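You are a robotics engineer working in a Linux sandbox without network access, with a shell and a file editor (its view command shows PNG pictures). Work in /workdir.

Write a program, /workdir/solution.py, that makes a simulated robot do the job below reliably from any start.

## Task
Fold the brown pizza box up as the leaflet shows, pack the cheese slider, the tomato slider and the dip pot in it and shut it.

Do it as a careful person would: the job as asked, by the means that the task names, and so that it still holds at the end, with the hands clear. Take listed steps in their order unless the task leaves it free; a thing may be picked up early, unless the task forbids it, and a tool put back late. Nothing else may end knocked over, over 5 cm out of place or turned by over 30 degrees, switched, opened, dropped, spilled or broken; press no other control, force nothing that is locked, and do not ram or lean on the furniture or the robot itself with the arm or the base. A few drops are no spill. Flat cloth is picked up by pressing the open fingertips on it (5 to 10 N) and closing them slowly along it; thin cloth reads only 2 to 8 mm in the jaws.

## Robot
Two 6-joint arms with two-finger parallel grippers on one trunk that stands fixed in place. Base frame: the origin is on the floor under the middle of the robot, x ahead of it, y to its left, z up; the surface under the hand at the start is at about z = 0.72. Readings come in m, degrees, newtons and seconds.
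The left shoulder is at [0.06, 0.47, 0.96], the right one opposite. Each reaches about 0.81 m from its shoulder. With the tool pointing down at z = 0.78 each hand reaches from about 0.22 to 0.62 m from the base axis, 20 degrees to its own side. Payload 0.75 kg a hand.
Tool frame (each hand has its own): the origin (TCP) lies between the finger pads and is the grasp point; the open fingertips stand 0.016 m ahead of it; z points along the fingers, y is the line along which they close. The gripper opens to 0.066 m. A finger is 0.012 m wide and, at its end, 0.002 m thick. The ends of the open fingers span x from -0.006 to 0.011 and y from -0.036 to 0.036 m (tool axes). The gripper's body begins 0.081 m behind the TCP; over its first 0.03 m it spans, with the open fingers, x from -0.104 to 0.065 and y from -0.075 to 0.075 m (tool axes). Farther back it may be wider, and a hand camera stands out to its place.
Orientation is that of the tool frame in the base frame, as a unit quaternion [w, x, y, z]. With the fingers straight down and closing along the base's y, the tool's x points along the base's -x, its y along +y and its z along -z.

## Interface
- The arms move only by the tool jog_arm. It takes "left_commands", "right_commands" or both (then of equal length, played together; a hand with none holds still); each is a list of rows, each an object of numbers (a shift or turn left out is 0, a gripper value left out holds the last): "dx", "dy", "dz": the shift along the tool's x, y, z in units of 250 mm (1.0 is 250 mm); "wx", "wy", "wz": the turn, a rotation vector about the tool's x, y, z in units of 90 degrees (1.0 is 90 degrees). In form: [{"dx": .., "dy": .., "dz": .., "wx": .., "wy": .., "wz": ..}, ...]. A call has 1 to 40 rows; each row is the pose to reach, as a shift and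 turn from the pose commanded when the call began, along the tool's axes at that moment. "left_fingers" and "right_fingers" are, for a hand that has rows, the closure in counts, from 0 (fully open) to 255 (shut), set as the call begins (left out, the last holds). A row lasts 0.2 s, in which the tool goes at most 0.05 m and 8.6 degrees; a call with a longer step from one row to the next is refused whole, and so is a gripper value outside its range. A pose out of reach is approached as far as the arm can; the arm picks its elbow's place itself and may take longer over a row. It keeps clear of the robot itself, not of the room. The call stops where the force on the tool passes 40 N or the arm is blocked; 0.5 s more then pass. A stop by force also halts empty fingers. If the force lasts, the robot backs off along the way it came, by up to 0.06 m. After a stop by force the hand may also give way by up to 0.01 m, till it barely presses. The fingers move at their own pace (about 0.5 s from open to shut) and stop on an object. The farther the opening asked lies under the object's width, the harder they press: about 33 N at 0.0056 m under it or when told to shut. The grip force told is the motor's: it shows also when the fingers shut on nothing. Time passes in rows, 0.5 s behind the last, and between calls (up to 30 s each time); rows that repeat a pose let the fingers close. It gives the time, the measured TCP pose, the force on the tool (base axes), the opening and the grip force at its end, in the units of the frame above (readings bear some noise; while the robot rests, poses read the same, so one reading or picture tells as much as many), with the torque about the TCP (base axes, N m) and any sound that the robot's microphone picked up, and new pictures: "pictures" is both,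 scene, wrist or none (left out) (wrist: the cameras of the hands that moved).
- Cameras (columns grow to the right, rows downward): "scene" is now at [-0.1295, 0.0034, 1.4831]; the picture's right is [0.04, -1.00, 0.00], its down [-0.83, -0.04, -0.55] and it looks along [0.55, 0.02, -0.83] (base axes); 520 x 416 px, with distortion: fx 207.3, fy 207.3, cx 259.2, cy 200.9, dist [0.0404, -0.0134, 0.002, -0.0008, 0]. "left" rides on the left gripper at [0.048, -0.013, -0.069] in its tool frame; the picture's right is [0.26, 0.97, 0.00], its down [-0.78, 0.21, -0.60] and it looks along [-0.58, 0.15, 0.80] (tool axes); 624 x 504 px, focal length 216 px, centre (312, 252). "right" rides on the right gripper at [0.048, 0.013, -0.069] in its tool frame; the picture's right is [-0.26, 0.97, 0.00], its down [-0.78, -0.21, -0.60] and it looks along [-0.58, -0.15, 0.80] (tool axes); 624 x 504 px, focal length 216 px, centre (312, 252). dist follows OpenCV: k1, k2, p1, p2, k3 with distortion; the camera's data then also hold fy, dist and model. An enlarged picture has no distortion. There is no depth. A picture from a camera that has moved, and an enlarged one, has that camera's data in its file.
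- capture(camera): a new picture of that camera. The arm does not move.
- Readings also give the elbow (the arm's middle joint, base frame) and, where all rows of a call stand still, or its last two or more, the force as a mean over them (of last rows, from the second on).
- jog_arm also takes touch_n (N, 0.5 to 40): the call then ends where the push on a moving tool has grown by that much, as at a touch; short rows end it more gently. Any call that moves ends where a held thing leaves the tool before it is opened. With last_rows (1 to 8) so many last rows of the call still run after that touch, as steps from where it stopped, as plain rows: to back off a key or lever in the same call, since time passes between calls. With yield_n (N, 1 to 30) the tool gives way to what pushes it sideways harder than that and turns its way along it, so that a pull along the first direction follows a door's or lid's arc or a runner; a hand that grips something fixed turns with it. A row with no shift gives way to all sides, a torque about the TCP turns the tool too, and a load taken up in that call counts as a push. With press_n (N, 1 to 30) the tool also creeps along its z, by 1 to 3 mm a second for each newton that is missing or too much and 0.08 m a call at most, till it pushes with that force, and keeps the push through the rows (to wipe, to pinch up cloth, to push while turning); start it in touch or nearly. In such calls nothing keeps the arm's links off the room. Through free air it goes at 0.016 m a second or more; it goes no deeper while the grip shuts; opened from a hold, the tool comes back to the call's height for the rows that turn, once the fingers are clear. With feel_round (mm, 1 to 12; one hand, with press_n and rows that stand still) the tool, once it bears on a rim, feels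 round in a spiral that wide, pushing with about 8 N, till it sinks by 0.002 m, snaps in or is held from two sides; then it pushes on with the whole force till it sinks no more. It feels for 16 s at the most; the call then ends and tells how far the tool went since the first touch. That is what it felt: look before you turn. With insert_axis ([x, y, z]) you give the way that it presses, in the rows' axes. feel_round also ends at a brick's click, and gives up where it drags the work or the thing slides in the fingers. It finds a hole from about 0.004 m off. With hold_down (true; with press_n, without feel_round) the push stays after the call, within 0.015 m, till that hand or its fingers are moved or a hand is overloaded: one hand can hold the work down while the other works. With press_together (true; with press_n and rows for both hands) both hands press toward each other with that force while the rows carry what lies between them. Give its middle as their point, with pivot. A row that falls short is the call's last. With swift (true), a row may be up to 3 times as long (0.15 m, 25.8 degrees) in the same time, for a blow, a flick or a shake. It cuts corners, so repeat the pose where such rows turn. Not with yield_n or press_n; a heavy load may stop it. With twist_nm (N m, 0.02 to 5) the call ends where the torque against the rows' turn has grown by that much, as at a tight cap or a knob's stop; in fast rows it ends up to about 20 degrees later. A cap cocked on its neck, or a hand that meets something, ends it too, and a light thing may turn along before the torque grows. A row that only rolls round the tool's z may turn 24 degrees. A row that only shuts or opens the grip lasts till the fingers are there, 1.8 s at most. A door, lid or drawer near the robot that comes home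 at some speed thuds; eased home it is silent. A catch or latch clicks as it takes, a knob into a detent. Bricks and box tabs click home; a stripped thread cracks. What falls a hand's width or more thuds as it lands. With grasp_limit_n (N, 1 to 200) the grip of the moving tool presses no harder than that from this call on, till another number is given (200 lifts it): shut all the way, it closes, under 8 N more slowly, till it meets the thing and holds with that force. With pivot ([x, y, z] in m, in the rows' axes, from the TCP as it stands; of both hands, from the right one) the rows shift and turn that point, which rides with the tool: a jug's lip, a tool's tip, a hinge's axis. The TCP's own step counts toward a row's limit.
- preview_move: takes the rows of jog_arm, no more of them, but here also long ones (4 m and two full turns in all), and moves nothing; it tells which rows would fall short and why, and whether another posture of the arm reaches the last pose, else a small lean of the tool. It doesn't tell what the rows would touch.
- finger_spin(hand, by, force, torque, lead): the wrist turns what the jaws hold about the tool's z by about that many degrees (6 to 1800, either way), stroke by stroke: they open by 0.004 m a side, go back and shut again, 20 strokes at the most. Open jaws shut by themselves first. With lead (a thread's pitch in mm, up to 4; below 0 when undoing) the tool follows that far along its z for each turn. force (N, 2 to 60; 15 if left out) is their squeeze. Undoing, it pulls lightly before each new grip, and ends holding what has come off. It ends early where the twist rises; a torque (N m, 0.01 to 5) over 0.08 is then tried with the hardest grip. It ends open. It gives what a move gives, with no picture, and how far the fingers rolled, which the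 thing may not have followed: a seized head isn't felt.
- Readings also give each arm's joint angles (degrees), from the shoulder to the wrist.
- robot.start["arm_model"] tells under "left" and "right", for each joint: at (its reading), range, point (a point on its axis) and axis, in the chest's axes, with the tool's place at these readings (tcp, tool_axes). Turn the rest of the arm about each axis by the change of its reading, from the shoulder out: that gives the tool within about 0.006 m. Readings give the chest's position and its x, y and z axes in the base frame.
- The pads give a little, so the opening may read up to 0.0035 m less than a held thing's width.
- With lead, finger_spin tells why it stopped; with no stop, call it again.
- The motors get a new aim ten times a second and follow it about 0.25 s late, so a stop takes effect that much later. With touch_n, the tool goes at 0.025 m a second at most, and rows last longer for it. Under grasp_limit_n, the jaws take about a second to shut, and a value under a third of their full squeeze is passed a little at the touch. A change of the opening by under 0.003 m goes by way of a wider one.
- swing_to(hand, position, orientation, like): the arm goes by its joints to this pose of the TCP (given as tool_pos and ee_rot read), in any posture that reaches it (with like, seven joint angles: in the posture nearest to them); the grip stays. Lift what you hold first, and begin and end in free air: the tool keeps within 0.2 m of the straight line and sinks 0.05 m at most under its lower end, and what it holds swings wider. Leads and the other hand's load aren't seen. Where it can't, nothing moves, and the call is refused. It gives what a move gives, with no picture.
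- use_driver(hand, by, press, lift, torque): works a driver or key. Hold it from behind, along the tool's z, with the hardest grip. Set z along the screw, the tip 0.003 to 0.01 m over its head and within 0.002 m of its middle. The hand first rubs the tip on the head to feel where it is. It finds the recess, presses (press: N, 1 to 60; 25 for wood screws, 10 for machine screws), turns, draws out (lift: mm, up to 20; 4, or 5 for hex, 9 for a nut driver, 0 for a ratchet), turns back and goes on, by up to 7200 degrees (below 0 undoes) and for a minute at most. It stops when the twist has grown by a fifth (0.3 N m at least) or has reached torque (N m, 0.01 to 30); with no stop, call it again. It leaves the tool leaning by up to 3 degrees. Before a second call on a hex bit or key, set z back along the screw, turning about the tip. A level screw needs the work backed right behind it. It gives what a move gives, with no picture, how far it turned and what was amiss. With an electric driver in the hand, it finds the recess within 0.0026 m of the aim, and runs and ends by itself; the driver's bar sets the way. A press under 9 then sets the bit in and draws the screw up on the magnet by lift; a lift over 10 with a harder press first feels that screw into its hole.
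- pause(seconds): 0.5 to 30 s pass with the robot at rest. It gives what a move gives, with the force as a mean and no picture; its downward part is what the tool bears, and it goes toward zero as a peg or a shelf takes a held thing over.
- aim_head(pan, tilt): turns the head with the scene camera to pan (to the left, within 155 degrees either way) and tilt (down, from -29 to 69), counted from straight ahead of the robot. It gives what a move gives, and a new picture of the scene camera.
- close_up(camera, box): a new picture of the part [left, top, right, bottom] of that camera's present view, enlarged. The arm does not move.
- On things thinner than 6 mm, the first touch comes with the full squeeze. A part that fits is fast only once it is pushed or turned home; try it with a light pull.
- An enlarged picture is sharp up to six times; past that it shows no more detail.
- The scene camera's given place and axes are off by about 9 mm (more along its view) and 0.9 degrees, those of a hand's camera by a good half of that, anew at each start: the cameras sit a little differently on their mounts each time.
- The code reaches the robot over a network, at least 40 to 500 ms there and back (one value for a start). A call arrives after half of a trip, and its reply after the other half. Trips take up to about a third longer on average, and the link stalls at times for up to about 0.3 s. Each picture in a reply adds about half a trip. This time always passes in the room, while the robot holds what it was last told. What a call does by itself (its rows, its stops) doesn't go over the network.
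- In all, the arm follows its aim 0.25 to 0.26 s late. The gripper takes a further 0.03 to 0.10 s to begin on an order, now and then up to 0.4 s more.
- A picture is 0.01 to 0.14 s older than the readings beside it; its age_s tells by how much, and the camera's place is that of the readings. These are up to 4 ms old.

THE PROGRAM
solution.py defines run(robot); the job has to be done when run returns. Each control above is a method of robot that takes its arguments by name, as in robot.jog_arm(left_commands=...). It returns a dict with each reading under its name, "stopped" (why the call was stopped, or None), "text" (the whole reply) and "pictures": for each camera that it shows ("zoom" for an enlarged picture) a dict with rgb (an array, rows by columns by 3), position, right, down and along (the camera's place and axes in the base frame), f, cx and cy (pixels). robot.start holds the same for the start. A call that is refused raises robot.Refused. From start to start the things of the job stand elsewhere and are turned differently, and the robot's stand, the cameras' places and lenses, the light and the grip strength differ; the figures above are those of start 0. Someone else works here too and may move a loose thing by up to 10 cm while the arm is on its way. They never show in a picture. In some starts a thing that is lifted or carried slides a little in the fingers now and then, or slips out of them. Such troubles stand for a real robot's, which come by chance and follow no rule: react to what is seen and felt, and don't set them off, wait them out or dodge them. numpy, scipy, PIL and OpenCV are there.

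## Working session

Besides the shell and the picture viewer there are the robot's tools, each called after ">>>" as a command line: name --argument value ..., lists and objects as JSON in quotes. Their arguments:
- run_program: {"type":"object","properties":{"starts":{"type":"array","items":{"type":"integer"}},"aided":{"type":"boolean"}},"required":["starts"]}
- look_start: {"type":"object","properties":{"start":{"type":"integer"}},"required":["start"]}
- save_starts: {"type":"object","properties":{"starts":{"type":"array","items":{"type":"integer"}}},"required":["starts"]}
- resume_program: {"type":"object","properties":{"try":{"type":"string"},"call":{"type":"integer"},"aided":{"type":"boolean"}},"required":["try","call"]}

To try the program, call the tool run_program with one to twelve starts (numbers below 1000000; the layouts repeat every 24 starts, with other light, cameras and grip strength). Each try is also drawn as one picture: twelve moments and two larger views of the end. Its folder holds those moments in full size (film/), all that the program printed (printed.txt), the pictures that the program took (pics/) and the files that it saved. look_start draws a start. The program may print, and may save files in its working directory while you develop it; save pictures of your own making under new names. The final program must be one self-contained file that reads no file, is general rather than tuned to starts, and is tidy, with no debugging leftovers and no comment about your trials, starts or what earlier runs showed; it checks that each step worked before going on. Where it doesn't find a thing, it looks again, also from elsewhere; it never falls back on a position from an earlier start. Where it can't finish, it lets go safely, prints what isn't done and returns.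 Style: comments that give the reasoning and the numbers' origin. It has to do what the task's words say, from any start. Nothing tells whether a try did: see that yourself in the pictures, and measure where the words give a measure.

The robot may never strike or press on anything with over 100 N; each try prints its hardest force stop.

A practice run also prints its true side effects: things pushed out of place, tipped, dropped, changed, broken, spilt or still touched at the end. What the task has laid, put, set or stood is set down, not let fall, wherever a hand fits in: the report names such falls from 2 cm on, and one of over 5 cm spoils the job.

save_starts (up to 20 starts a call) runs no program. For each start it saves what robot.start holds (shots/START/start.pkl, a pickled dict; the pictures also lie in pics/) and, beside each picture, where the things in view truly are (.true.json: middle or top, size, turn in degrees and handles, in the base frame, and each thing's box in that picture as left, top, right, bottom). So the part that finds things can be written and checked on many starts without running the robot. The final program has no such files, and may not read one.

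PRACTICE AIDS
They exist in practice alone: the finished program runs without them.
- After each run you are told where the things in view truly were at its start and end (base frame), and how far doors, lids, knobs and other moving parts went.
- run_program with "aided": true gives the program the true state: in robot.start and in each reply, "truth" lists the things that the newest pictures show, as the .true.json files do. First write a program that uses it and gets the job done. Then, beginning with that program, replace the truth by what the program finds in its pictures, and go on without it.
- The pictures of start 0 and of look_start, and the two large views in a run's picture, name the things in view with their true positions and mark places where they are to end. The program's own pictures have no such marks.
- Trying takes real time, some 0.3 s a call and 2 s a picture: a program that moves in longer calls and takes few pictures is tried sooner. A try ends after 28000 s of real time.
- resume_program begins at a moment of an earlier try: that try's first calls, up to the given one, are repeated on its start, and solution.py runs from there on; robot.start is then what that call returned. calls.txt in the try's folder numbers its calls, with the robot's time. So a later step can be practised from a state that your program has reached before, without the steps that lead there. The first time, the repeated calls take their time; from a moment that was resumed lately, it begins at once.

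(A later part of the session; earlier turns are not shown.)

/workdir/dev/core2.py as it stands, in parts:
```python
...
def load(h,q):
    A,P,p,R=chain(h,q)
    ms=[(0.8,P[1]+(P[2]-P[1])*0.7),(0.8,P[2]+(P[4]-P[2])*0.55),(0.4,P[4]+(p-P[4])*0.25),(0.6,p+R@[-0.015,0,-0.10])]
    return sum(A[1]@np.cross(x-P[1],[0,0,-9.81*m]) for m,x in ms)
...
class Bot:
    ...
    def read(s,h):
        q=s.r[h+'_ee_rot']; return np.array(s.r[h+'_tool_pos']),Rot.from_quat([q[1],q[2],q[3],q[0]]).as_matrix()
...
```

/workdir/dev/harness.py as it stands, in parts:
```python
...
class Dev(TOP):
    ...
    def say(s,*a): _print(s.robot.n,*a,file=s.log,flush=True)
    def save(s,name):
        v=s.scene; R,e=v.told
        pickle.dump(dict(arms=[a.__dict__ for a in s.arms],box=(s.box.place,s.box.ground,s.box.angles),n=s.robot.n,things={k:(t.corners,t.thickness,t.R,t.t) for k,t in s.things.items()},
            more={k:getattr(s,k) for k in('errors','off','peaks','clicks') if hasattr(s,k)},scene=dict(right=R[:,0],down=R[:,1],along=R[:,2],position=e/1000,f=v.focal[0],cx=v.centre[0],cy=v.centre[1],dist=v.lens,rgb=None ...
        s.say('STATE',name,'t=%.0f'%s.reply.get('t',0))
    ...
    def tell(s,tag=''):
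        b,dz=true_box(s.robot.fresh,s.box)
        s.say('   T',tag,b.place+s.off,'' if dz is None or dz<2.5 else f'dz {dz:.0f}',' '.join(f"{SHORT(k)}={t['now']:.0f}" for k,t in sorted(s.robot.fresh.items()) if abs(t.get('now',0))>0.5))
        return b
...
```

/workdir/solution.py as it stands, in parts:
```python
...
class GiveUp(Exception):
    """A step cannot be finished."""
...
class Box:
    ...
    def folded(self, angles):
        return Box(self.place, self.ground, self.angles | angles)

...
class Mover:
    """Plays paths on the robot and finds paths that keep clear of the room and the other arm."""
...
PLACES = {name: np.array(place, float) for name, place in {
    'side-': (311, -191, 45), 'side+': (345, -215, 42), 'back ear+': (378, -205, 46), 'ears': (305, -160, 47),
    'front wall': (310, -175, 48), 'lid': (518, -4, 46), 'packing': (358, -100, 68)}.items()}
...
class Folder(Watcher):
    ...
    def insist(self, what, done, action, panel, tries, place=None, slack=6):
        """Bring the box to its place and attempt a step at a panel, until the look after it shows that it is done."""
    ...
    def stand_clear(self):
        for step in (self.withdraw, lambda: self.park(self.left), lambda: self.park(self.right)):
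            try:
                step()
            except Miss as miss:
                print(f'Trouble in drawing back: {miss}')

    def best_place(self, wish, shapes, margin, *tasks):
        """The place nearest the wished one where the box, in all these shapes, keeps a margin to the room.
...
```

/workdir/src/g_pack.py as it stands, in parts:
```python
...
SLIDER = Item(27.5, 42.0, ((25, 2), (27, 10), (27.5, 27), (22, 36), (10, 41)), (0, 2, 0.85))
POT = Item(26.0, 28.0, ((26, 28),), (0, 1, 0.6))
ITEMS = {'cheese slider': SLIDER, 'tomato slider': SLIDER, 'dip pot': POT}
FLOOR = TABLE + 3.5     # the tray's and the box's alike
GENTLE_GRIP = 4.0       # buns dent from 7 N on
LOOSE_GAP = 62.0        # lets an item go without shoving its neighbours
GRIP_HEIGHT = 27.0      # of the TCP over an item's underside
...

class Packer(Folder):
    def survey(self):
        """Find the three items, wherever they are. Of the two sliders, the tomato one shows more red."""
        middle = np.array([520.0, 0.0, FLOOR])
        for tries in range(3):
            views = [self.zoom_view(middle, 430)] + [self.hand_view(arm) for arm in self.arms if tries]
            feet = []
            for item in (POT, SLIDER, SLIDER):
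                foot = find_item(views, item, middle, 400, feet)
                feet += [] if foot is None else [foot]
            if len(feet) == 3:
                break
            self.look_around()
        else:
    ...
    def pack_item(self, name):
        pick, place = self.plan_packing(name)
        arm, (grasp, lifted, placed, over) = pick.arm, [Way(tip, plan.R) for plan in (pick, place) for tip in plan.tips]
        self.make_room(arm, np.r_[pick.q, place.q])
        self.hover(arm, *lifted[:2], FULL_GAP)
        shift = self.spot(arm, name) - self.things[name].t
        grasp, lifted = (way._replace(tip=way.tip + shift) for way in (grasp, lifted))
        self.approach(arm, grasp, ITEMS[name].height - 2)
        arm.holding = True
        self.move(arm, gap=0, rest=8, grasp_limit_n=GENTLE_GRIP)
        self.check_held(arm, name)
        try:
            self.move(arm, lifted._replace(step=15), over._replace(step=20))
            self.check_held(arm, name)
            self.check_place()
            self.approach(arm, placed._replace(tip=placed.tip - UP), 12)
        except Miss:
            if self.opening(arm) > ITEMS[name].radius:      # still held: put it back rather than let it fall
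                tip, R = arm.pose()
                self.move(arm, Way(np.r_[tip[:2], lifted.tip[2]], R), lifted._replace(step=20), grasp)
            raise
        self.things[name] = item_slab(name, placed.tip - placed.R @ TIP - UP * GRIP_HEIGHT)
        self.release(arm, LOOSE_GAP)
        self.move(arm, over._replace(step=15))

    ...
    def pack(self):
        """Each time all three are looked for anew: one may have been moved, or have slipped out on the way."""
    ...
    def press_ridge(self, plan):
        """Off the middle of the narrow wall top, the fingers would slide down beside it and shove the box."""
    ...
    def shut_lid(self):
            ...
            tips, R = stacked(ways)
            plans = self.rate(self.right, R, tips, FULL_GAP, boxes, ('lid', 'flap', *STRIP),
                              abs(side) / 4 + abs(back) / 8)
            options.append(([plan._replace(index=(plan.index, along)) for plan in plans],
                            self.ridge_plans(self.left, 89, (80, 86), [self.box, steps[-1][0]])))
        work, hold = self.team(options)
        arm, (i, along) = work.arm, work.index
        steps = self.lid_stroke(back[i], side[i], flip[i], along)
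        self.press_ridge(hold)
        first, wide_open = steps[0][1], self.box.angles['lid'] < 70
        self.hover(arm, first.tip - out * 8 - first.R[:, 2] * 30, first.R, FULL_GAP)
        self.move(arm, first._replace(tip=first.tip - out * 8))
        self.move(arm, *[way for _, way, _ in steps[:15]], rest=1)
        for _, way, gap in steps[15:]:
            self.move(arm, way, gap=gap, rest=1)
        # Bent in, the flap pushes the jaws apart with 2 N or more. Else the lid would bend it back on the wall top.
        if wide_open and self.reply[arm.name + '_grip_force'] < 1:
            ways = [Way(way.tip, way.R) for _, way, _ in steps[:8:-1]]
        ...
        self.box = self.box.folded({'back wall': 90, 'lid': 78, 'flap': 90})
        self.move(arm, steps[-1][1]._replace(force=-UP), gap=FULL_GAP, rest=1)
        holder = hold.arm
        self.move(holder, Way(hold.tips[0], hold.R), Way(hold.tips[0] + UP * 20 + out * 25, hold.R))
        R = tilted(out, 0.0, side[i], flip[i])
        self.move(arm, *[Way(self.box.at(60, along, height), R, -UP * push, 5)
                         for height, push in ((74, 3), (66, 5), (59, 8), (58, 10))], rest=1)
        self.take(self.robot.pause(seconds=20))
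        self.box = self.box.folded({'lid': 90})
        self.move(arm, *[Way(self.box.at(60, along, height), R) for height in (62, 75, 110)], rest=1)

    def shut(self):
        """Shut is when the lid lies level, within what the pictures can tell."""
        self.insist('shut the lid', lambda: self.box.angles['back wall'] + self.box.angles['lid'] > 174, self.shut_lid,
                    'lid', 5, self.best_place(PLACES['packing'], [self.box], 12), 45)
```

```bash
cd /workdir; python3 - <<'E'
from PIL import Image
import glob
def L(s): return sorted(glob.glob(f'runs/064_start{s}/pics/*.png'),key=lambda f:int(f.split('/')[-1].split('_')[0]))
a=L(222); b=L(218)
print([f.split('/')[-1] for f in a[-24:]])
fs=a[-24:-12]+b[-3:]+[a[-1]]
W=Image.new('RGB',(480*4,388*4))
for i,f in enumerate(fs): W.paste(Image.open(f).convert('RGB').resize((480,388)),(i%4*480,i//4*388))
W.save('/tmp/m.png')
E
tail -42 runs/064_start222/calls.txt | cut -c1-150 | head -26
```

```text
['566_right.png', '567_zoom.png', '571_zoom.png', '572_left.png', '577_zoom.png', '584_zoom.png', '585_left.png', '586_right.png', '587_zoom.png', '590_zoom.png', '591_left.png', '592_right.png', '593_zoom.png', '594_left.png', '595_right.png', '598_zoom.png', '599_left.png', '600_right.png', '601_zoom.png', '602_left.png', '603_right.png', '606_zoom.png', '607_left.png', '608_right.png']
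515 1147.1 s jog_arm
516 1148.0 s jog_arm
517 1148.1 s close_up
518 1148.2 s capture
519 1149.7 s jog_arm
520 1151.9 s jog_arm
521 1157.0 s jog_arm
522 1162.2 s jog_arm
523 1162.3 s close_up
524 1163.9 s jog_arm
525 1165.3 s jog_arm
526 1166.7 s jog_arm
527 1168.2 s jog_arm
528 1172.1 s jog_arm
529 1173.6 s jog_arm
530 1173.7 s close_up
531 1173.8 s capture
532 1173.9 s capture
533 1175.4 s close_up
534 1177.2 s jog_arm
535 1179.0 s jog_arm
536 1179.1 s close_up
537 1179.2 s capture
538 1179.3 s capture
539 1179.4 s close_up
540 1179.5 s capture
```

View /tmp/m.png

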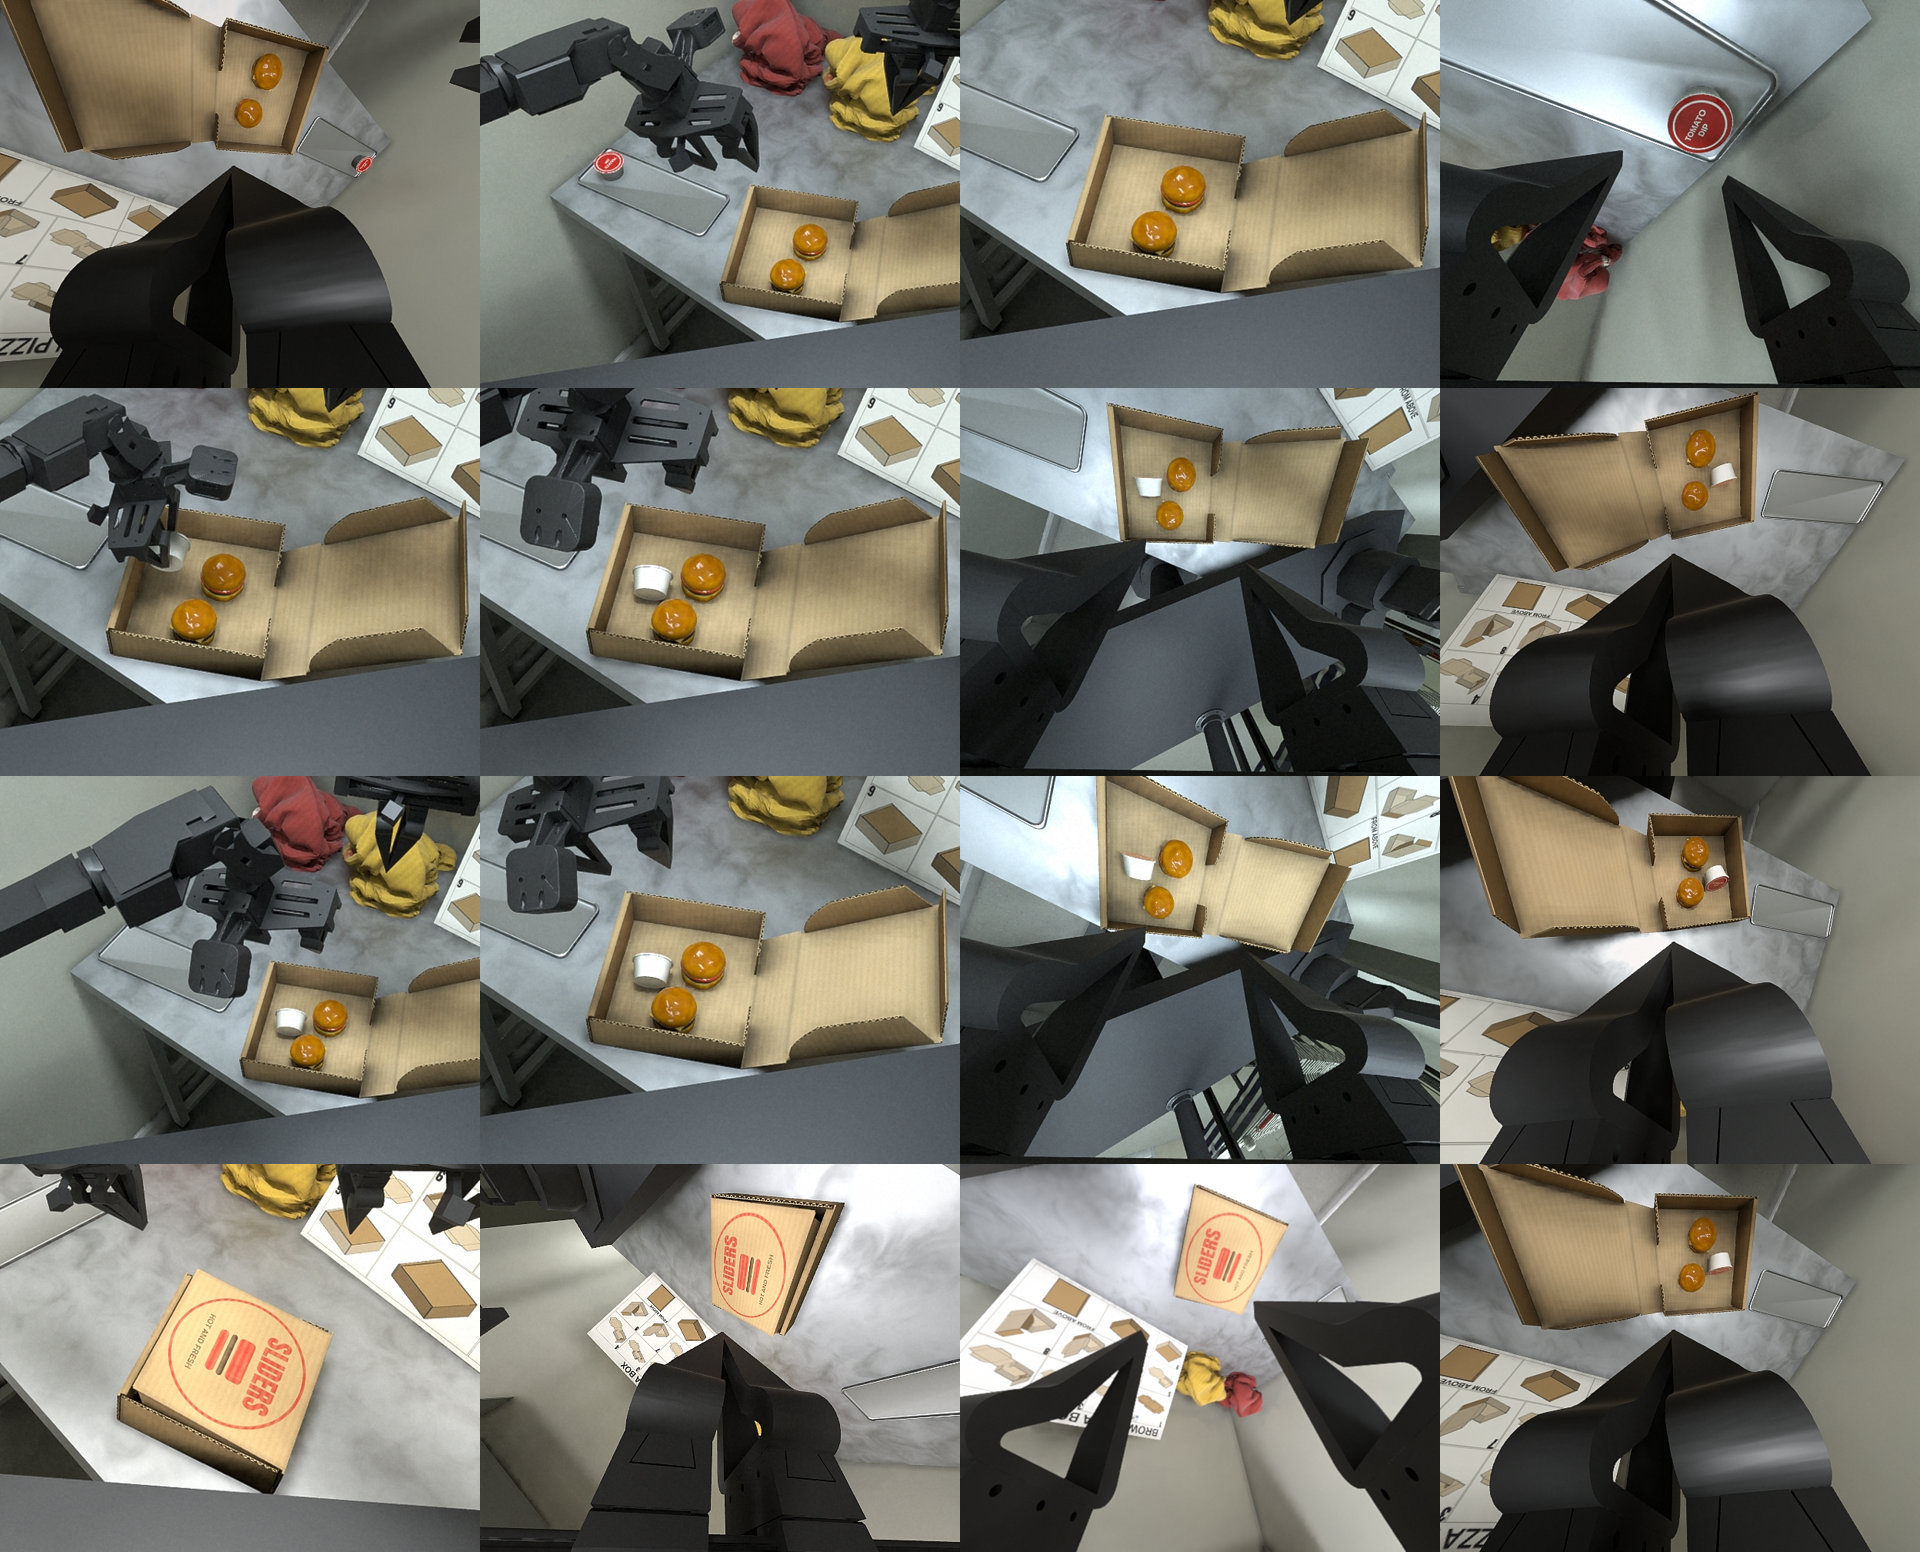

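```bash
cd /workdir; python3 - <<'E'
def sub(f,a,b):
    s=open(f).read(); assert s.count(a)==1,(f,a,s.count(a)); open(f,'w').write(s.replace(a,b))
G='src/g_pack.py'
sub(G,'''GENTLE_GRIP = 4.0       # buns dent from 7 N on
''','''GRIP = {SLIDER: 4.0, POT: 9.0}      # buns dent from 7 N on; the smooth pot must not swivel between the pads
''')
sub(G,'grasp_limit_n=GENTLE_GRIP','grasp_limit_n=GRIP[ITEMS[name]]')
sub(G,'''class Packer(Folder):
''','''class Packer(Folder):
    def __init__(self, robot):
        super().__init__(robot)
        self.pressed = False        # whether the last stroke at the lid went on to press it home

''')
sub(G,'''        self.press_ridge(hold)
''','''        self.pressed = False
        self.press_ridge(hold)
''')
sub(G,'''        self.box = self.box.folded({'lid': 90})
''','''        self.box, self.pressed = self.box.folded({'lid': 90}), True
''')
sub(G,'''        """Shut is when the lid lies level, within what the pictures can tell."""
        self.insist('shut the lid', lambda: self.box.angles['back wall'] + self.box.angles['lid'] > 174, self.shut_lid,
                    'lid', 5, self.best_place(PLACES['packing'], [self.box], 12), 45)
''','''        """Shut is when the lid has been pressed home and still lies level, within what the pictures can tell."""
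        self.insist('shut the lid',
                    lambda: self.pressed and self.box.angles['back wall'] + self.box.angles['lid'] > 174,
                    self.shut_lid, 'lid', 5, self.best_place(PLACES['packing'], [self.box], 12), 45)
''')
E
cat > dev/t10.py <<'E'
CAP=9000
def test(d):
    d.robot._r.r['right_grip_force']=3.0; d.pack(); d.shut(); d.stand_clear(); d.say('DONE',d.pressed)
E
python3 dev/mk.py dev/t10.py runs/061_start252/state_530.pkl; N=900 OMP_NUM_THREADS=1 timeout 40 python3 dev/crash.py 12 | grep -E "miss|STEP|END|Error|line|DONE|carry" | cut -c1-150
cat src/[a-z]_*.py > /tmp/final_v3.py; awk 'length>120' /tmp/final_v3.py; grep -c GENTLE_GRIP /tmp/final_v3.py
cp /tmp/final_v3.py solution.py; cat >> solution.py <<'E'


_take = Mover.take


def _capped(self, reply):
    _take(self, reply)
    if reply.get('t', 0) > 1670 and not hasattr(self, 'capped'):
        self.capped = True
        raise GiveUp('practice time cap')
    return reply


Mover.take = _capped
E
python3 -c "
import pickle
exec(open('solution.py').read())
class R:
    start=pickle.load(open('/workdir/shots/1/start.pkl','rb'))
R.start['text']=''
print(Packer(R).pressed, issubclass(GiveUp,Miss))"
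```

```text
resume call [530]
530 carry dip pot left 28 10 lean 21 slot [-42 25 30]
547 STEP shut the lid
580 DONE True
580 END t=111 cpu 8
0
False False
```

```bash
cd /workdir; diff /tmp/final_v3.py solution.py; python3 -m py_compile solution.py && echo ok
```

```text
2212a2213,2226
> 
> 
> _take = Mover.take
> 
> 
> def _capped(self, reply):
>     _take(self, reply)
>     if reply.get('t', 0) > 1670 and not hasattr(self, 'capped'):
>         self.capped = True
>         raise GiveUp('practice time cap')
>     return reply
> 
> 
> Mover.take = _capped
ok
```

>>> run_program --starts '[224,225,226,227,228,229,230,231,232,233]' --aided false

```text
start 224: the program ran to its end; ended at 1399 s after 591 calls; force stops 0; side effects: none; picture: runs/065_start224/film.png
truly, at the start (base frame, m): brown pizza box middle [0.366, -0.165, 0.721], turned 113.0 degrees; cheese slider middle [0.638, 0.099, 0.745], turned 139.0 degrees; brown pizza box inside top [0.364, -0.165, 0.723], turned 113.0 degrees; tomato slider middle [0.58, 0.033, 0.745], turned 179.0 degrees; dip pot middle [0.696, 0.166, 0.738], turned 139.0 degrees; brown pizza box left side middle [0.415, -0.279, 0.721], turned to 0.0 degrees (shut 90.0, open 0.0); brown pizza box back wall middle [0.256, -0.212, 0.721], turned to -0.0 degrees (shut 90.0, open 0.0); brown pizza box front wall middle [0.475, -0.118, 0.721], turned to -0.0 degrees (shut 90.0, open 0.0); brown pizza box right side middle [0.317, -0.05, 0.721], turned to 0.0 degrees (shut 90.0, open 0.0); brown pizza box wall top middle [0.504, -0.105, 0.721], turned to -0.0 degrees (shut 90.0, open 0.0); brown pizza box left back ear middle [0.306, -0.325, 0.721], turned to 0.0 degrees (shut 90.0, open 0.0); brown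 pizza box left front ear middle [0.523, -0.232, 0.721], turned to -0.0 degrees (shut 90.0, open 0.0); brown pizza box inner wall middle [0.532, -0.093, 0.721], turned to -0.0 degrees (shut 90.0, open 0.0); brown pizza box right back ear middle [0.209, -0.097, 0.721], turned to 0.0 degrees (shut 90.0, open 0.0); brown pizza box right front ear middle [0.425, -0.004, 0.721], turned to -0.0 degrees (shut 90.0, open 0.0); brown pizza box lid middle [0.151, -0.257, 0.721], turned to 0.0 degrees (shut 90.0, open 0.0)
truly, at the end (base frame, m): brown pizza box middle [0.36, -0.092, 0.721], turned 159.0 degrees; pizza box leaflet middle [0.517, -0.469, 0.853], turned -139.0 degrees; brown pizza box back wall middle [0.326, -0.178, 0.749], turned to 87.7 degrees (shut 90.0, open 0.0); brown pizza box right back ear middle [0.266, -0.149, 0.749], turned to 89.5 degrees (shut 90.0, open 0.0); brown pizza box lid middle [0.358, -0.098, 0.776], turned to 92.4 degrees (shut 90.0, open 0.0); brown pizza box left lid wing middle [0.443, -0.128, 0.755], turned to 94.4 degrees (shut 90.0, open 0.0); brown pizza box left side middle [0.45, -0.127, 0.749], turned to 90.1 degrees (shut 90.0, open 0.0); brown pizza box right lid wing middle [0.275, -0.062, 0.755], turned to 95.9 degrees (shut 90.0, open 0.0); brown pizza box right side middle [0.27, -0.056, 0.749], turned to 90.1 degrees (shut 90.0, open 0.0)
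truly, parts that move: brown pizza box left side turns from 90 (shut) to 0 (open) degrees: 0 at the start, 0 to 148.1 on the way, 90.1 at the end; brown pizza box back wall turns from 90 (shut) to 0 (open) degrees: -0 at the start, -1.4 to 90.5 on the way, 87.7 at the end; brown pizza box front wall turns from 90 (shut) to 0 (open) degrees: -0 at the start, -0.7 to 90.5 on the way, 89.6 at the end; brown pizza box right side turns from 90 (shut) to 0 (open) degrees: 0 at the start, -0.1 to 149.6 on the way, 90.1 at the end; brown pizza box wall top turns from 90 (shut) to 0 (open) degrees: -0 at the start, -0.4 to 97.8 on the way, 80.8 at the end; brown pizza box left back ear turns from 90 (shut) to 0 (open) degrees: 0 at the start, -33.1 to 156.4 on the way, 89.5 at the end; brown pizza box left front ear turns from 90 (shut) to 0 (open) degrees: -0 at the start, -33.1 to 155.9 on the way, 89.6 at the end; brown pizza box inner wall turns from 90 (shut) to 0 (open) degrees: -0 at the start, -0 to 109.6 on the way, 98.3 at the end
Trouble on the way to slide the box: the left hand fell short
Trouble on the way to pack the cheese slider: no hand can take the cheese slider to a free place in the box
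Trouble on the way to pack the dip pot: no hand can take the dip pot to a free place in the box
The box is folded, packed and shut.

start 225: the program ran to its end; ended at 1540 s after 659 calls; force stops 0; side effects: none; picture: runs/065_start225/film.png
truly, at the start (base frame, m): brown pizza box middle [0.315, -0.225, 0.721], turned 133.0 degrees; cheese slider middle [0.521, 0.11, 0.745], turned -14.0 degrees; brown pizza box inside top [0.314, -0.227, 0.723], turned 133.0 degrees; tomato slider middle [0.542, 0.195, 0.745], turned 26.0 degrees; dip pot middle [0.501, 0.024, 0.738], turned -14.0 degrees; order tray middle [0.521, 0.11, 0.724], turned -14.0 degrees; brown pizza box right front ear middle [0.316, -0.055, 0.721], turned to -0.0 degrees (shut 90.0, open 0.0); brown pizza box front wall middle [0.402, -0.144, 0.721], turned to -0.0 degrees (shut 90.0, open 0.0); brown pizza box inner wall middle [0.447, -0.102, 0.721], turned to -0.0 degrees (shut 90.0, open 0.0); brown pizza box left side middle [0.4, -0.316, 0.721], turned to 0.0 degrees (shut 90.0, open 0.0); brown pizza box wall top middle [0.424, -0.123, 0.721], turned to -0.0 degrees (shut 90.0, open 0.0); brown pizza box left front ear middle [0.485, -0.236, 0.721], turned to -0.0 degrees (shut 90.0, open 0.0); brown pizza box back wall middle [0.228, -0.307, 0.721], turned to -0.0 degrees (shut 90.0, open 0.0); brown pizza box right side middle [0.23, -0.135, 0.721], turned to 0.0 degrees (shut 90.0, open 0.0); brown pizza box left back ear middle [0.314, -0.396, 0.721], turned to 0.0 degrees (shut 90.0, open 0.0); pizza box leaflet middle [0.453, -0.529, 0.853], turned -132.0 degrees
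truly, at the end (base frame, m): brown pizza box inside top [0.355, -0.104, 0.723], turned 154.0 degrees; pizza box leaflet middle [0.453, -0.529, 0.853], turned -132.0 degrees; brown pizza box back wall middle [0.315, -0.186, 0.749], turned to 87.8 degrees (shut 90.0, open 0.0); brown pizza box right back ear middle [0.256, -0.152, 0.749], turned to 89.5 degrees (shut 90.0, open 0.0); brown pizza box lid middle [0.352, -0.109, 0.773], turned to 94.3 degrees (shut 90.0, open 0.0); brown pizza box left lid wing middle [0.435, -0.146, 0.752], turned to 94.3 degrees (shut 90.0, open 0.0); brown pizza box left side middle [0.442, -0.145, 0.749], turned to 89.6 degrees (shut 90.0, open 0.0); brown pizza box right lid wing middle [0.272, -0.066, 0.751], turned to 92.9 degrees (shut 90.0, open 0.0); brown pizza box right side middle [0.269, -0.06, 0.749], turned to 90.1 degrees (shut 90.0, open 0.0)
truly, parts that move: brown pizza box right front ear turns from 90 (shut) to 0 (open) degrees: -0 at the start, -55.6 to 155.7 on the way, 89.6 at the end; brown pizza box front wall turns from 90 (shut) to 0 (open) degrees: -0 at the start, -1.2 to 90.7 on the way, 89.6 at the end; brown pizza box inner wall turns from 90 (shut) to 0 (open) degrees: -0 at the start, -0 to 109.8 on the way, 98.6 at the end; brown pizza box left side turns from 90 (shut) to 0 (open) degrees: 0 at the start, -0.1 to 146.7 on the way, 89.6 at the end; brown pizza box wall top turns from 90 (shut) to 0 (open) degrees: -0 at the start, -0.5 to 97.4 on the way, 80.6 at the end; brown pizza box left front ear turns from 90 (shut) to 0 (open) degrees: -0 at the start, -27.9 to 154.3 on the way, 89.6 at the end; brown pizza box back wall turns from 90 (shut) to 0 (open) degrees: -0 at the start, -0.5 to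 90.5 on the way, 87.8 at the end; brown pizza box right side turns from 90 (shut) to 0 (open) degrees: 0 at the start, -0.1 to 155.6 on the way, 90.1 at the end
Trouble on the way to fold the side-: the edge slipped off the finger
Trouble on the way to fold the side-: the edge slipped off the finger
Trouble on the way to fold the side-: the edge slipped off the finger
Trouble on the way to fold the wing+: the edge slipped off the finger
The box is folded, packed and shut.

start 226: the program ran to its end; ended at 1527 s after 560 calls; force stops 0; side effects: none; picture: runs/065_start226/film.png
truly, at the start (base frame, m): brown pizza box middle [0.413, -0.24, 0.721], turned 119.0 degrees; cheese slider middle [0.517, 0.159, 0.745], turned -43.0 degrees; brown pizza box inside top [0.411, -0.241, 0.723], turned 119.0 degrees; tomato slider middle [0.577, 0.224, 0.745], turned -3.0 degrees; dip pot middle [0.457, 0.095, 0.738], turned -43.0 degrees; brown pizza box right side middle [0.353, -0.131, 0.721], turned to 0.0 degrees (shut 90.0, open 0.0); brown pizza box right back ear middle [0.25, -0.188, 0.721], turned to 0.0 degrees (shut 90.0, open 0.0); brown pizza box right front ear middle [0.456, -0.075, 0.721], turned to -0.0 degrees (shut 90.0, open 0.0); brown pizza box back wall middle [0.308, -0.297, 0.721], turned to -0.0 degrees (shut 90.0, open 0.0); brown pizza box front wall middle [0.518, -0.183, 0.721], turned to -0.0 degrees (shut 90.0, open 0.0); brown pizza box right lid wing middle [0.151, -0.254, 0.721], turned to 0.0 degrees (shut 90.0, open 0.0); brown pizza box wall top middle [0.545, -0.168, 0.721], turned to -0.0 degrees (shut 90.0, open 0.0); brown pizza box inner wall middle [0.571, -0.153, 0.721], turned to -0.0 degrees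 (shut 90.0, open 0.0); order tray middle [0.517, 0.159, 0.724], turned -43.0 degrees; brown pizza box lid middle [0.209, -0.352, 0.721], turned to 0.0 degrees (shut 90.0, open 0.0); brown pizza box left side middle [0.473, -0.349, 0.721], turned to 0.0 degrees (shut 90.0, open 0.0)
truly, at the end (base frame, m): brown pizza box middle [0.359, -0.107, 0.721], turned 159.0 degrees; brown pizza box inside top [0.358, -0.108, 0.723], turned 159.0 degrees; brown pizza box back wall middle [0.325, -0.193, 0.749], turned to 87.7 degrees (shut 90.0, open 0.0); brown pizza box right back ear middle [0.264, -0.165, 0.749], turned to 89.5 degrees (shut 90.0, open 0.0); brown pizza box lid middle [0.356, -0.113, 0.777], turned to 92.2 degrees (shut 90.0, open 0.0); pizza box leaflet middle [0.559, -0.507, 0.853], turned -137.0 degrees; brown pizza box left lid wing middle [0.442, -0.143, 0.755], turned to 93.0 degrees (shut 90.0, open 0.0); brown pizza box left side middle [0.449, -0.141, 0.749], turned to 89.3 degrees (shut 90.0, open 0.0); brown pizza box right lid wing middle [0.275, -0.078, 0.755], turned to 99.9 degrees (shut 90.0, open 0.0); brown pizza box right side middle [0.268, -0.072, 0.749], turned to 89.7 degrees (shut 90.0, open 0.0)
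truly, parts that move: brown pizza box right side turns from 90 (shut) to 0 (open) degrees: 0 at the start, -0.1 to 149.1 on the way, 89.7 at the end; brown pizza box right back ear turns from 90 (shut) to 0 (open) degrees: 0 at the start, -37.7 to 155.1 on the way, 89.5 at the end; brown pizza box right front ear turns from 90 (shut) to 0 (open) degrees: -0 at the start, -37.7 to 156 on the way, 89.6 at the end; brown pizza box back wall turns from 90 (shut) to 0 (open) degrees: -0 at the start, -0.4 to 90.5 on the way, 87.7 at the end; brown pizza box front wall turns from 90 (shut) to 0 (open) degrees: -0 at the start, -3.8 to 90.6 on the way, 89.5 at the end; brown pizza box right lid wing turns from 90 (shut) to 0 (open) degrees: 0 at the start, 0 to 167.9 on the way, 99.9 at the end; brown pizza box wall top turns from 90 (shut) to 0 (open) degrees: -0 at the start, -0.2 to 97.2 on the way, 81.9 at the end; brown pizza box inner wall turns from 90 (shut) to 0 (open) degrees: -0 at the start, -0.1 to 109.3 on the way, 97.3 at the end
Trouble on the way to fold the side-: the edge slipped off the finger
Trouble on the way to fold the side-: the edge slipped off the finger
The box is folded, packed and shut.

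start 227: the program ran to its end; ended at 1684 s after 687 calls; force stops 3, the hardest at 55 N; side effects: slider box is still touched; slider box right side is still touched; picture: runs/065_start227/film.png
truly, at the start (base frame, m): brown pizza box middle [0.292, -0.18, 0.721], turned 160.0 degrees; cheese slider middle [0.552, 0.069, 0.745], turned -6.0 degrees; brown pizza box inside top [0.291, -0.182, 0.723], turned 160.0 degrees; tomato slider middle [0.562, 0.156, 0.745], turned 34.0 degrees; dip pot middle [0.543, -0.019, 0.738], turned -6.0 degrees; brown pizza box left side middle [0.409, -0.223, 0.721], turned to 0.0 degrees (shut 90.0, open 0.0); brown pizza box inner wall middle [0.354, -0.011, 0.721], turned to -0.0 degrees (shut 90.0, open 0.0); order tray middle [0.552, 0.069, 0.724], turned -6.0 degrees; brown pizza box left front ear middle [0.449, -0.113, 0.721], turned to -0.0 degrees (shut 90.0, open 0.0); brown pizza box wall top middle [0.344, -0.04, 0.721], turned to -0.0 degrees (shut 90.0, open 0.0); brown pizza box front wall middle [0.333, -0.069, 0.721], turned to -0.0 degrees (shut 90.0, open 0.0); brown pizza box left back ear middle [0.368, -0.334, 0.721], turned to 0.0 degrees (shut 90.0, open 0.0); brown pizza box back wall middle [0.251, -0.292, 0.721], turned to -0.0 degrees (shut 90.0, open 0.0); brown pizza box right front ear middle [0.216, -0.027, 0.721], turned to -0.0 degrees (shut 90.0, open 0.0); brown pizza box left lid wing middle [0.317, -0.442, 0.721], turned to 0.0 degrees (shut 90.0, open 0.0); brown pizza box lid middle [0.212, -0.399, 0.721], turned to 0.0 degrees (shut 90.0, open 0.0)
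truly, at the end (base frame, m): brown pizza box middle [0.367, -0.072, 0.721], turned -179.0 degrees; cheese slider middle [0.345, -0.021, 0.744], turned -33.0 degrees; brown pizza box inside top [0.367, -0.073, 0.723], turned -179.0 degrees; tomato slider middle [0.337, -0.113, 0.744], turned 22.0 degrees; dip pot middle [0.423, -0.109, 0.737], turned -68.0 degrees; brown pizza box right side middle [0.27, -0.074, 0.749], turned to 88.5 degrees (shut 90.0, open 0.0); brown pizza box right front ear middle [0.297, 0.015, 0.75], turned to 89.9 degrees (shut 90.0, open 0.0); brown pizza box inner wall middle [0.365, 0.013, 0.751], turned to 100.0 degrees (shut 90.0, open 0.0); brown pizza box front wall middle [0.365, 0.02, 0.749], turned to 89.6 degrees (shut 90.0, open 0.0); brown pizza box wall top middle [0.365, 0.017, 0.777], turned to 79.1 degrees (shut 90.0, open 0.0); brown pizza box right back ear middle [0.301, -0.16, 0.75], turned to 92.1 degrees (shut 90.0, open 0.0); brown pizza box back wall middle [0.369, -0.182, 0.742], turned to 47.9 degrees (shut 90.0, open 0.0); brown pizza box right lid wing middle [0.258, -0.187, 0.852], turned to 27.7 degrees (shut 90.0, open 0.0); brown pizza box left side middle [0.463, -0.07, 0.749], turned to 91.4 degrees (shut 90.0, open 0.0); brown pizza box left back ear middle [0.435, -0.157, 0.748], turned to 93.1 degrees (shut 90.0, open 0.0); brown pizza box lid middle [0.369, -0.195, 0.849], turned to 45.7 degrees (shut 90.0, open 0.0)
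truly, parts that move: brown pizza box left side turns from 90 (shut) to 0 (open) degrees: 0 at the start, -0.1 to 147.5 on the way, 91.4 at the end; brown pizza box inner wall turns from 90 (shut) to 0 (open) degrees: -0 at the start, -0 to 110.7 on the way, 100 at the end; brown pizza box left front ear turns from 90 (shut) to 0 (open) degrees: -0 at the start, -30.5 to 153.7 on the way, 89.6 at the end; brown pizza box wall top turns from 90 (shut) to 0 (open) degrees: -0 at the start, -0.4 to 98.1 on the way, 79.1 at the end; brown pizza box front wall turns from 90 (shut) to 0 (open) degrees: -0 at the start, -0.7 to 91.4 on the way, 89.6 at the end; brown pizza box left back ear turns from 90 (shut) to 0 (open) degrees: 0 at the start, -30.4 to 156.7 on the way, 93.1 at the end; brown pizza box back wall turns from 90 (shut) to 0 (open) degrees: -0 at the start, -0.4 to 90.5 on the way, 47.9 at the end; brown pizza box right front ear turns from 90 (shut) to 0 (open) degrees: -0 at the start, -27.9 to 155.1 on the way, 89.9 at the end
Trouble on the way to fold the side-: the edge slipped off the finger
Trouble on the way to shut the lid: stopped in row 3 (right hand): the force on the tool passed its limit at 49 N (the readings are from after the stop); the commanded pose is now the measured one
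Trouble on the way to shut the lid: stopped in row 6 (right hand): the force on the tool passed its limit at 45 N (the readings are from after the stop); the commanded pose is now the measured one
Trouble on the way to shut the lid: stopped in row 5 (right hand): the force on the tool passed its limit at 55 N (the readings are from after the stop); the commanded pose is now the measured one
Stopped: practice time cap. Not done: shut the lid.
Trouble in drawing back: the right hand fell short

start 228: the program ran to its end; ended at 1574 s after 575 calls; force stops 0; side effects: none; picture: runs/065_start228/film.png
truly, at the start (base frame, m): brown pizza box middle [0.381, -0.203, 0.721], turned 123.0 degrees; cheese slider middle [0.552, 0.136, 0.745], turned 160.0 degrees; brown pizza box inside top [0.379, -0.204, 0.723], turned 123.0 degrees; tomato slider middle [0.522, 0.053, 0.745], turned -160.0 degrees; dip pot middle [0.583, 0.218, 0.738], turned 160.0 degrees; brown pizza box front wall middle [0.481, -0.139, 0.721], turned to -0.0 degrees (shut 90.0, open 0.0); brown pizza box left side middle [0.448, -0.308, 0.721], turned to 0.0 degrees (shut 90.0, open 0.0); brown pizza box left front ear middle [0.547, -0.245, 0.721], turned to -0.0 degrees (shut 90.0, open 0.0); brown pizza box wall top middle [0.507, -0.123, 0.721], turned to -0.0 degrees (shut 90.0, open 0.0); brown pizza box inner wall middle [0.533, -0.106, 0.721], turned to -0.0 degrees (shut 90.0, open 0.0); order tray middle [0.552, 0.136, 0.724], turned 160.0 degrees; brown pizza box back wall middle [0.28, -0.267, 0.721], turned to -0.0 degrees (shut 90.0, open 0.0); brown pizza box right side middle [0.314, -0.099, 0.721], turned to 0.0 degrees (shut 90.0, open 0.0);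 brown pizza box right front ear middle [0.413, -0.036, 0.721], turned to -0.0 degrees (shut 90.0, open 0.0); brown pizza box left back ear middle [0.348, -0.371, 0.721], turned to 0.0 degrees (shut 90.0, open 0.0); brown pizza box right back ear middle [0.215, -0.162, 0.721], turned to 0.0 degrees (shut 90.0, open 0.0)
truly, at the end (base frame, m): brown pizza box middle [0.361, -0.109, 0.721], turned 158.0 degrees; brown pizza box inside top [0.36, -0.111, 0.723], turned 158.0 degrees; pizza box leaflet middle [0.482, -0.514, 0.853], turned -132.0 degrees; brown pizza box back wall middle [0.326, -0.195, 0.749], turned to 87.7 degrees (shut 90.0, open 0.0); brown pizza box right back ear middle [0.265, -0.166, 0.749], turned to 89.5 degrees (shut 90.0, open 0.0); brown pizza box lid middle [0.358, -0.116, 0.777], turned to 92.0 degrees (shut 90.0, open 0.0); brown pizza box left lid wing middle [0.443, -0.147, 0.755], turned to 93.6 degrees (shut 90.0, open 0.0); brown pizza box left side middle [0.45, -0.146, 0.749], turned to 89.4 degrees (shut 90.0, open 0.0); brown pizza box right lid wing middle [0.277, -0.079, 0.755], turned to 96.9 degrees (shut 90.0, open 0.0); brown pizza box right side middle [0.271, -0.073, 0.749], turned to 89.6 degrees (shut 90.0, open 0.0)
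truly, parts that move: brown pizza box front wall turns from 90 (shut) to 0 (open) degrees: -0 at the start, -2.7 to 90.6 on the way, 89.6 at the end; brown pizza box left side turns from 90 (shut) to 0 (open) degrees: 0 at the start, 0 to 146.1 on the way, 89.4 at the end; brown pizza box left front ear turns from 90 (shut) to 0 (open) degrees: -0 at the start, -27.4 to 155.4 on the way, 89.6 at the end; brown pizza box wall top turns from 90 (shut) to 0 (open) degrees: -0 at the start, -0.2 to 96.4 on the way, 80.9 at the end; brown pizza box inner wall turns from 90 (shut) to 0 (open) degrees: -0 at the start, -0 to 109.9 on the way, 98.2 at the end; brown pizza box back wall turns from 90 (shut) to 0 (open) degrees: -0 at the start, -0.2 to 90.4 on the way, 87.7 at the end; brown pizza box right side turns from 90 (shut) to 0 (open) degrees: 0 at the start, -0.1 to 149.1 on the way, 89.6 at the end; brown pizza box right front ear turns from 90 (shut) to 0 (open) degrees: -0 at the start, -37.4 to 155 on the way, 89.6 at the end
Trouble on the way to fold the wing-: the edge slipped off the finger
Trouble on the way to fold the wing+: the edge slipped off the finger
The box is folded, packed and shut.

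start 229: the program ran to its end; ended at 1318 s after 556 calls; force stops 0; side effects: none; picture: runs/065_start229/film.png
truly, at the start (base frame, m): brown pizza box middle [0.405, -0.178, 0.721], turned 127.0 degrees; cheese slider middle [0.607, 0.176, 0.745], turned -29.0 degrees; brown pizza box inside top [0.404, -0.179, 0.723], turned 127.0 degrees; tomato slider middle [0.65, 0.253, 0.745], turned 11.0 degrees; dip pot middle [0.564, 0.099, 0.738], turned -29.0 degrees; brown pizza box right side middle [0.331, -0.079, 0.721], turned to 0.0 degrees (shut 90.0, open 0.0); brown pizza box right back ear middle [0.237, -0.149, 0.721], turned to 0.0 degrees (shut 90.0, open 0.0); brown pizza box right front ear middle [0.425, -0.009, 0.721], turned to -0.0 degrees (shut 90.0, open 0.0); brown pizza box back wall middle [0.309, -0.25, 0.721], turned to -0.0 degrees (shut 90.0, open 0.0); brown pizza box front wall middle [0.501, -0.107, 0.721], turned to -0.0 degrees (shut 90.0, open 0.0); brown pizza box wall top middle [0.525, -0.088, 0.721], turned to -0.0 degrees (shut 90.0, open 0.0); brown pizza box inner wall middle [0.55, -0.07, 0.721], turned to -0.0 degrees (shut 90.0, open 0.0); brown pizza box left side middle [0.479, -0.278, 0.721], turned to 0.0 degrees (shut 90.0, open 0.0); brown pizza box right lid wing middle [0.147, -0.229, 0.721], turned to 0.0 degrees (shut 90.0, open 0.0); brown pizza box lid middle [0.218, -0.318, 0.721], turned to 0.0 degrees (shut 90.0, open 0.0); brown pizza box left back ear middle [0.385, -0.348, 0.721], turned to 0.0 degrees (shut 90.0, open 0.0)
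truly, at the end (base frame, m): brown pizza box middle [0.366, -0.125, 0.721], turned 157.0 degrees; brown pizza box inside top [0.365, -0.126, 0.723], turned 157.0 degrees; pizza box leaflet middle [0.51, -0.444, 0.853], turned -141.0 degrees; brown pizza box back wall middle [0.329, -0.21, 0.749], turned to 87.8 degrees (shut 90.0, open 0.0); brown pizza box right back ear middle [0.269, -0.179, 0.749], turned to 89.5 degrees (shut 90.0, open 0.0); brown pizza box lid middle [0.363, -0.131, 0.775], turned to 92.9 degrees (shut 90.0, open 0.0); brown pizza box left lid wing middle [0.447, -0.164, 0.754], turned to 94.8 degrees (shut 90.0, open 0.0); brown pizza box left side middle [0.454, -0.163, 0.749], turned to 89.6 degrees (shut 90.0, open 0.0); brown pizza box right lid wing middle [0.282, -0.093, 0.754], turned to 97.5 degrees (shut 90.0, open 0.0); brown pizza box right side middle [0.277, -0.086, 0.749], turned to 89.7 degrees (shut 90.0, open 0.0); brown pizza box wall top middle [0.401, -0.043, 0.777], turned to 81.7 degrees (shut 90.0, open 0.0)
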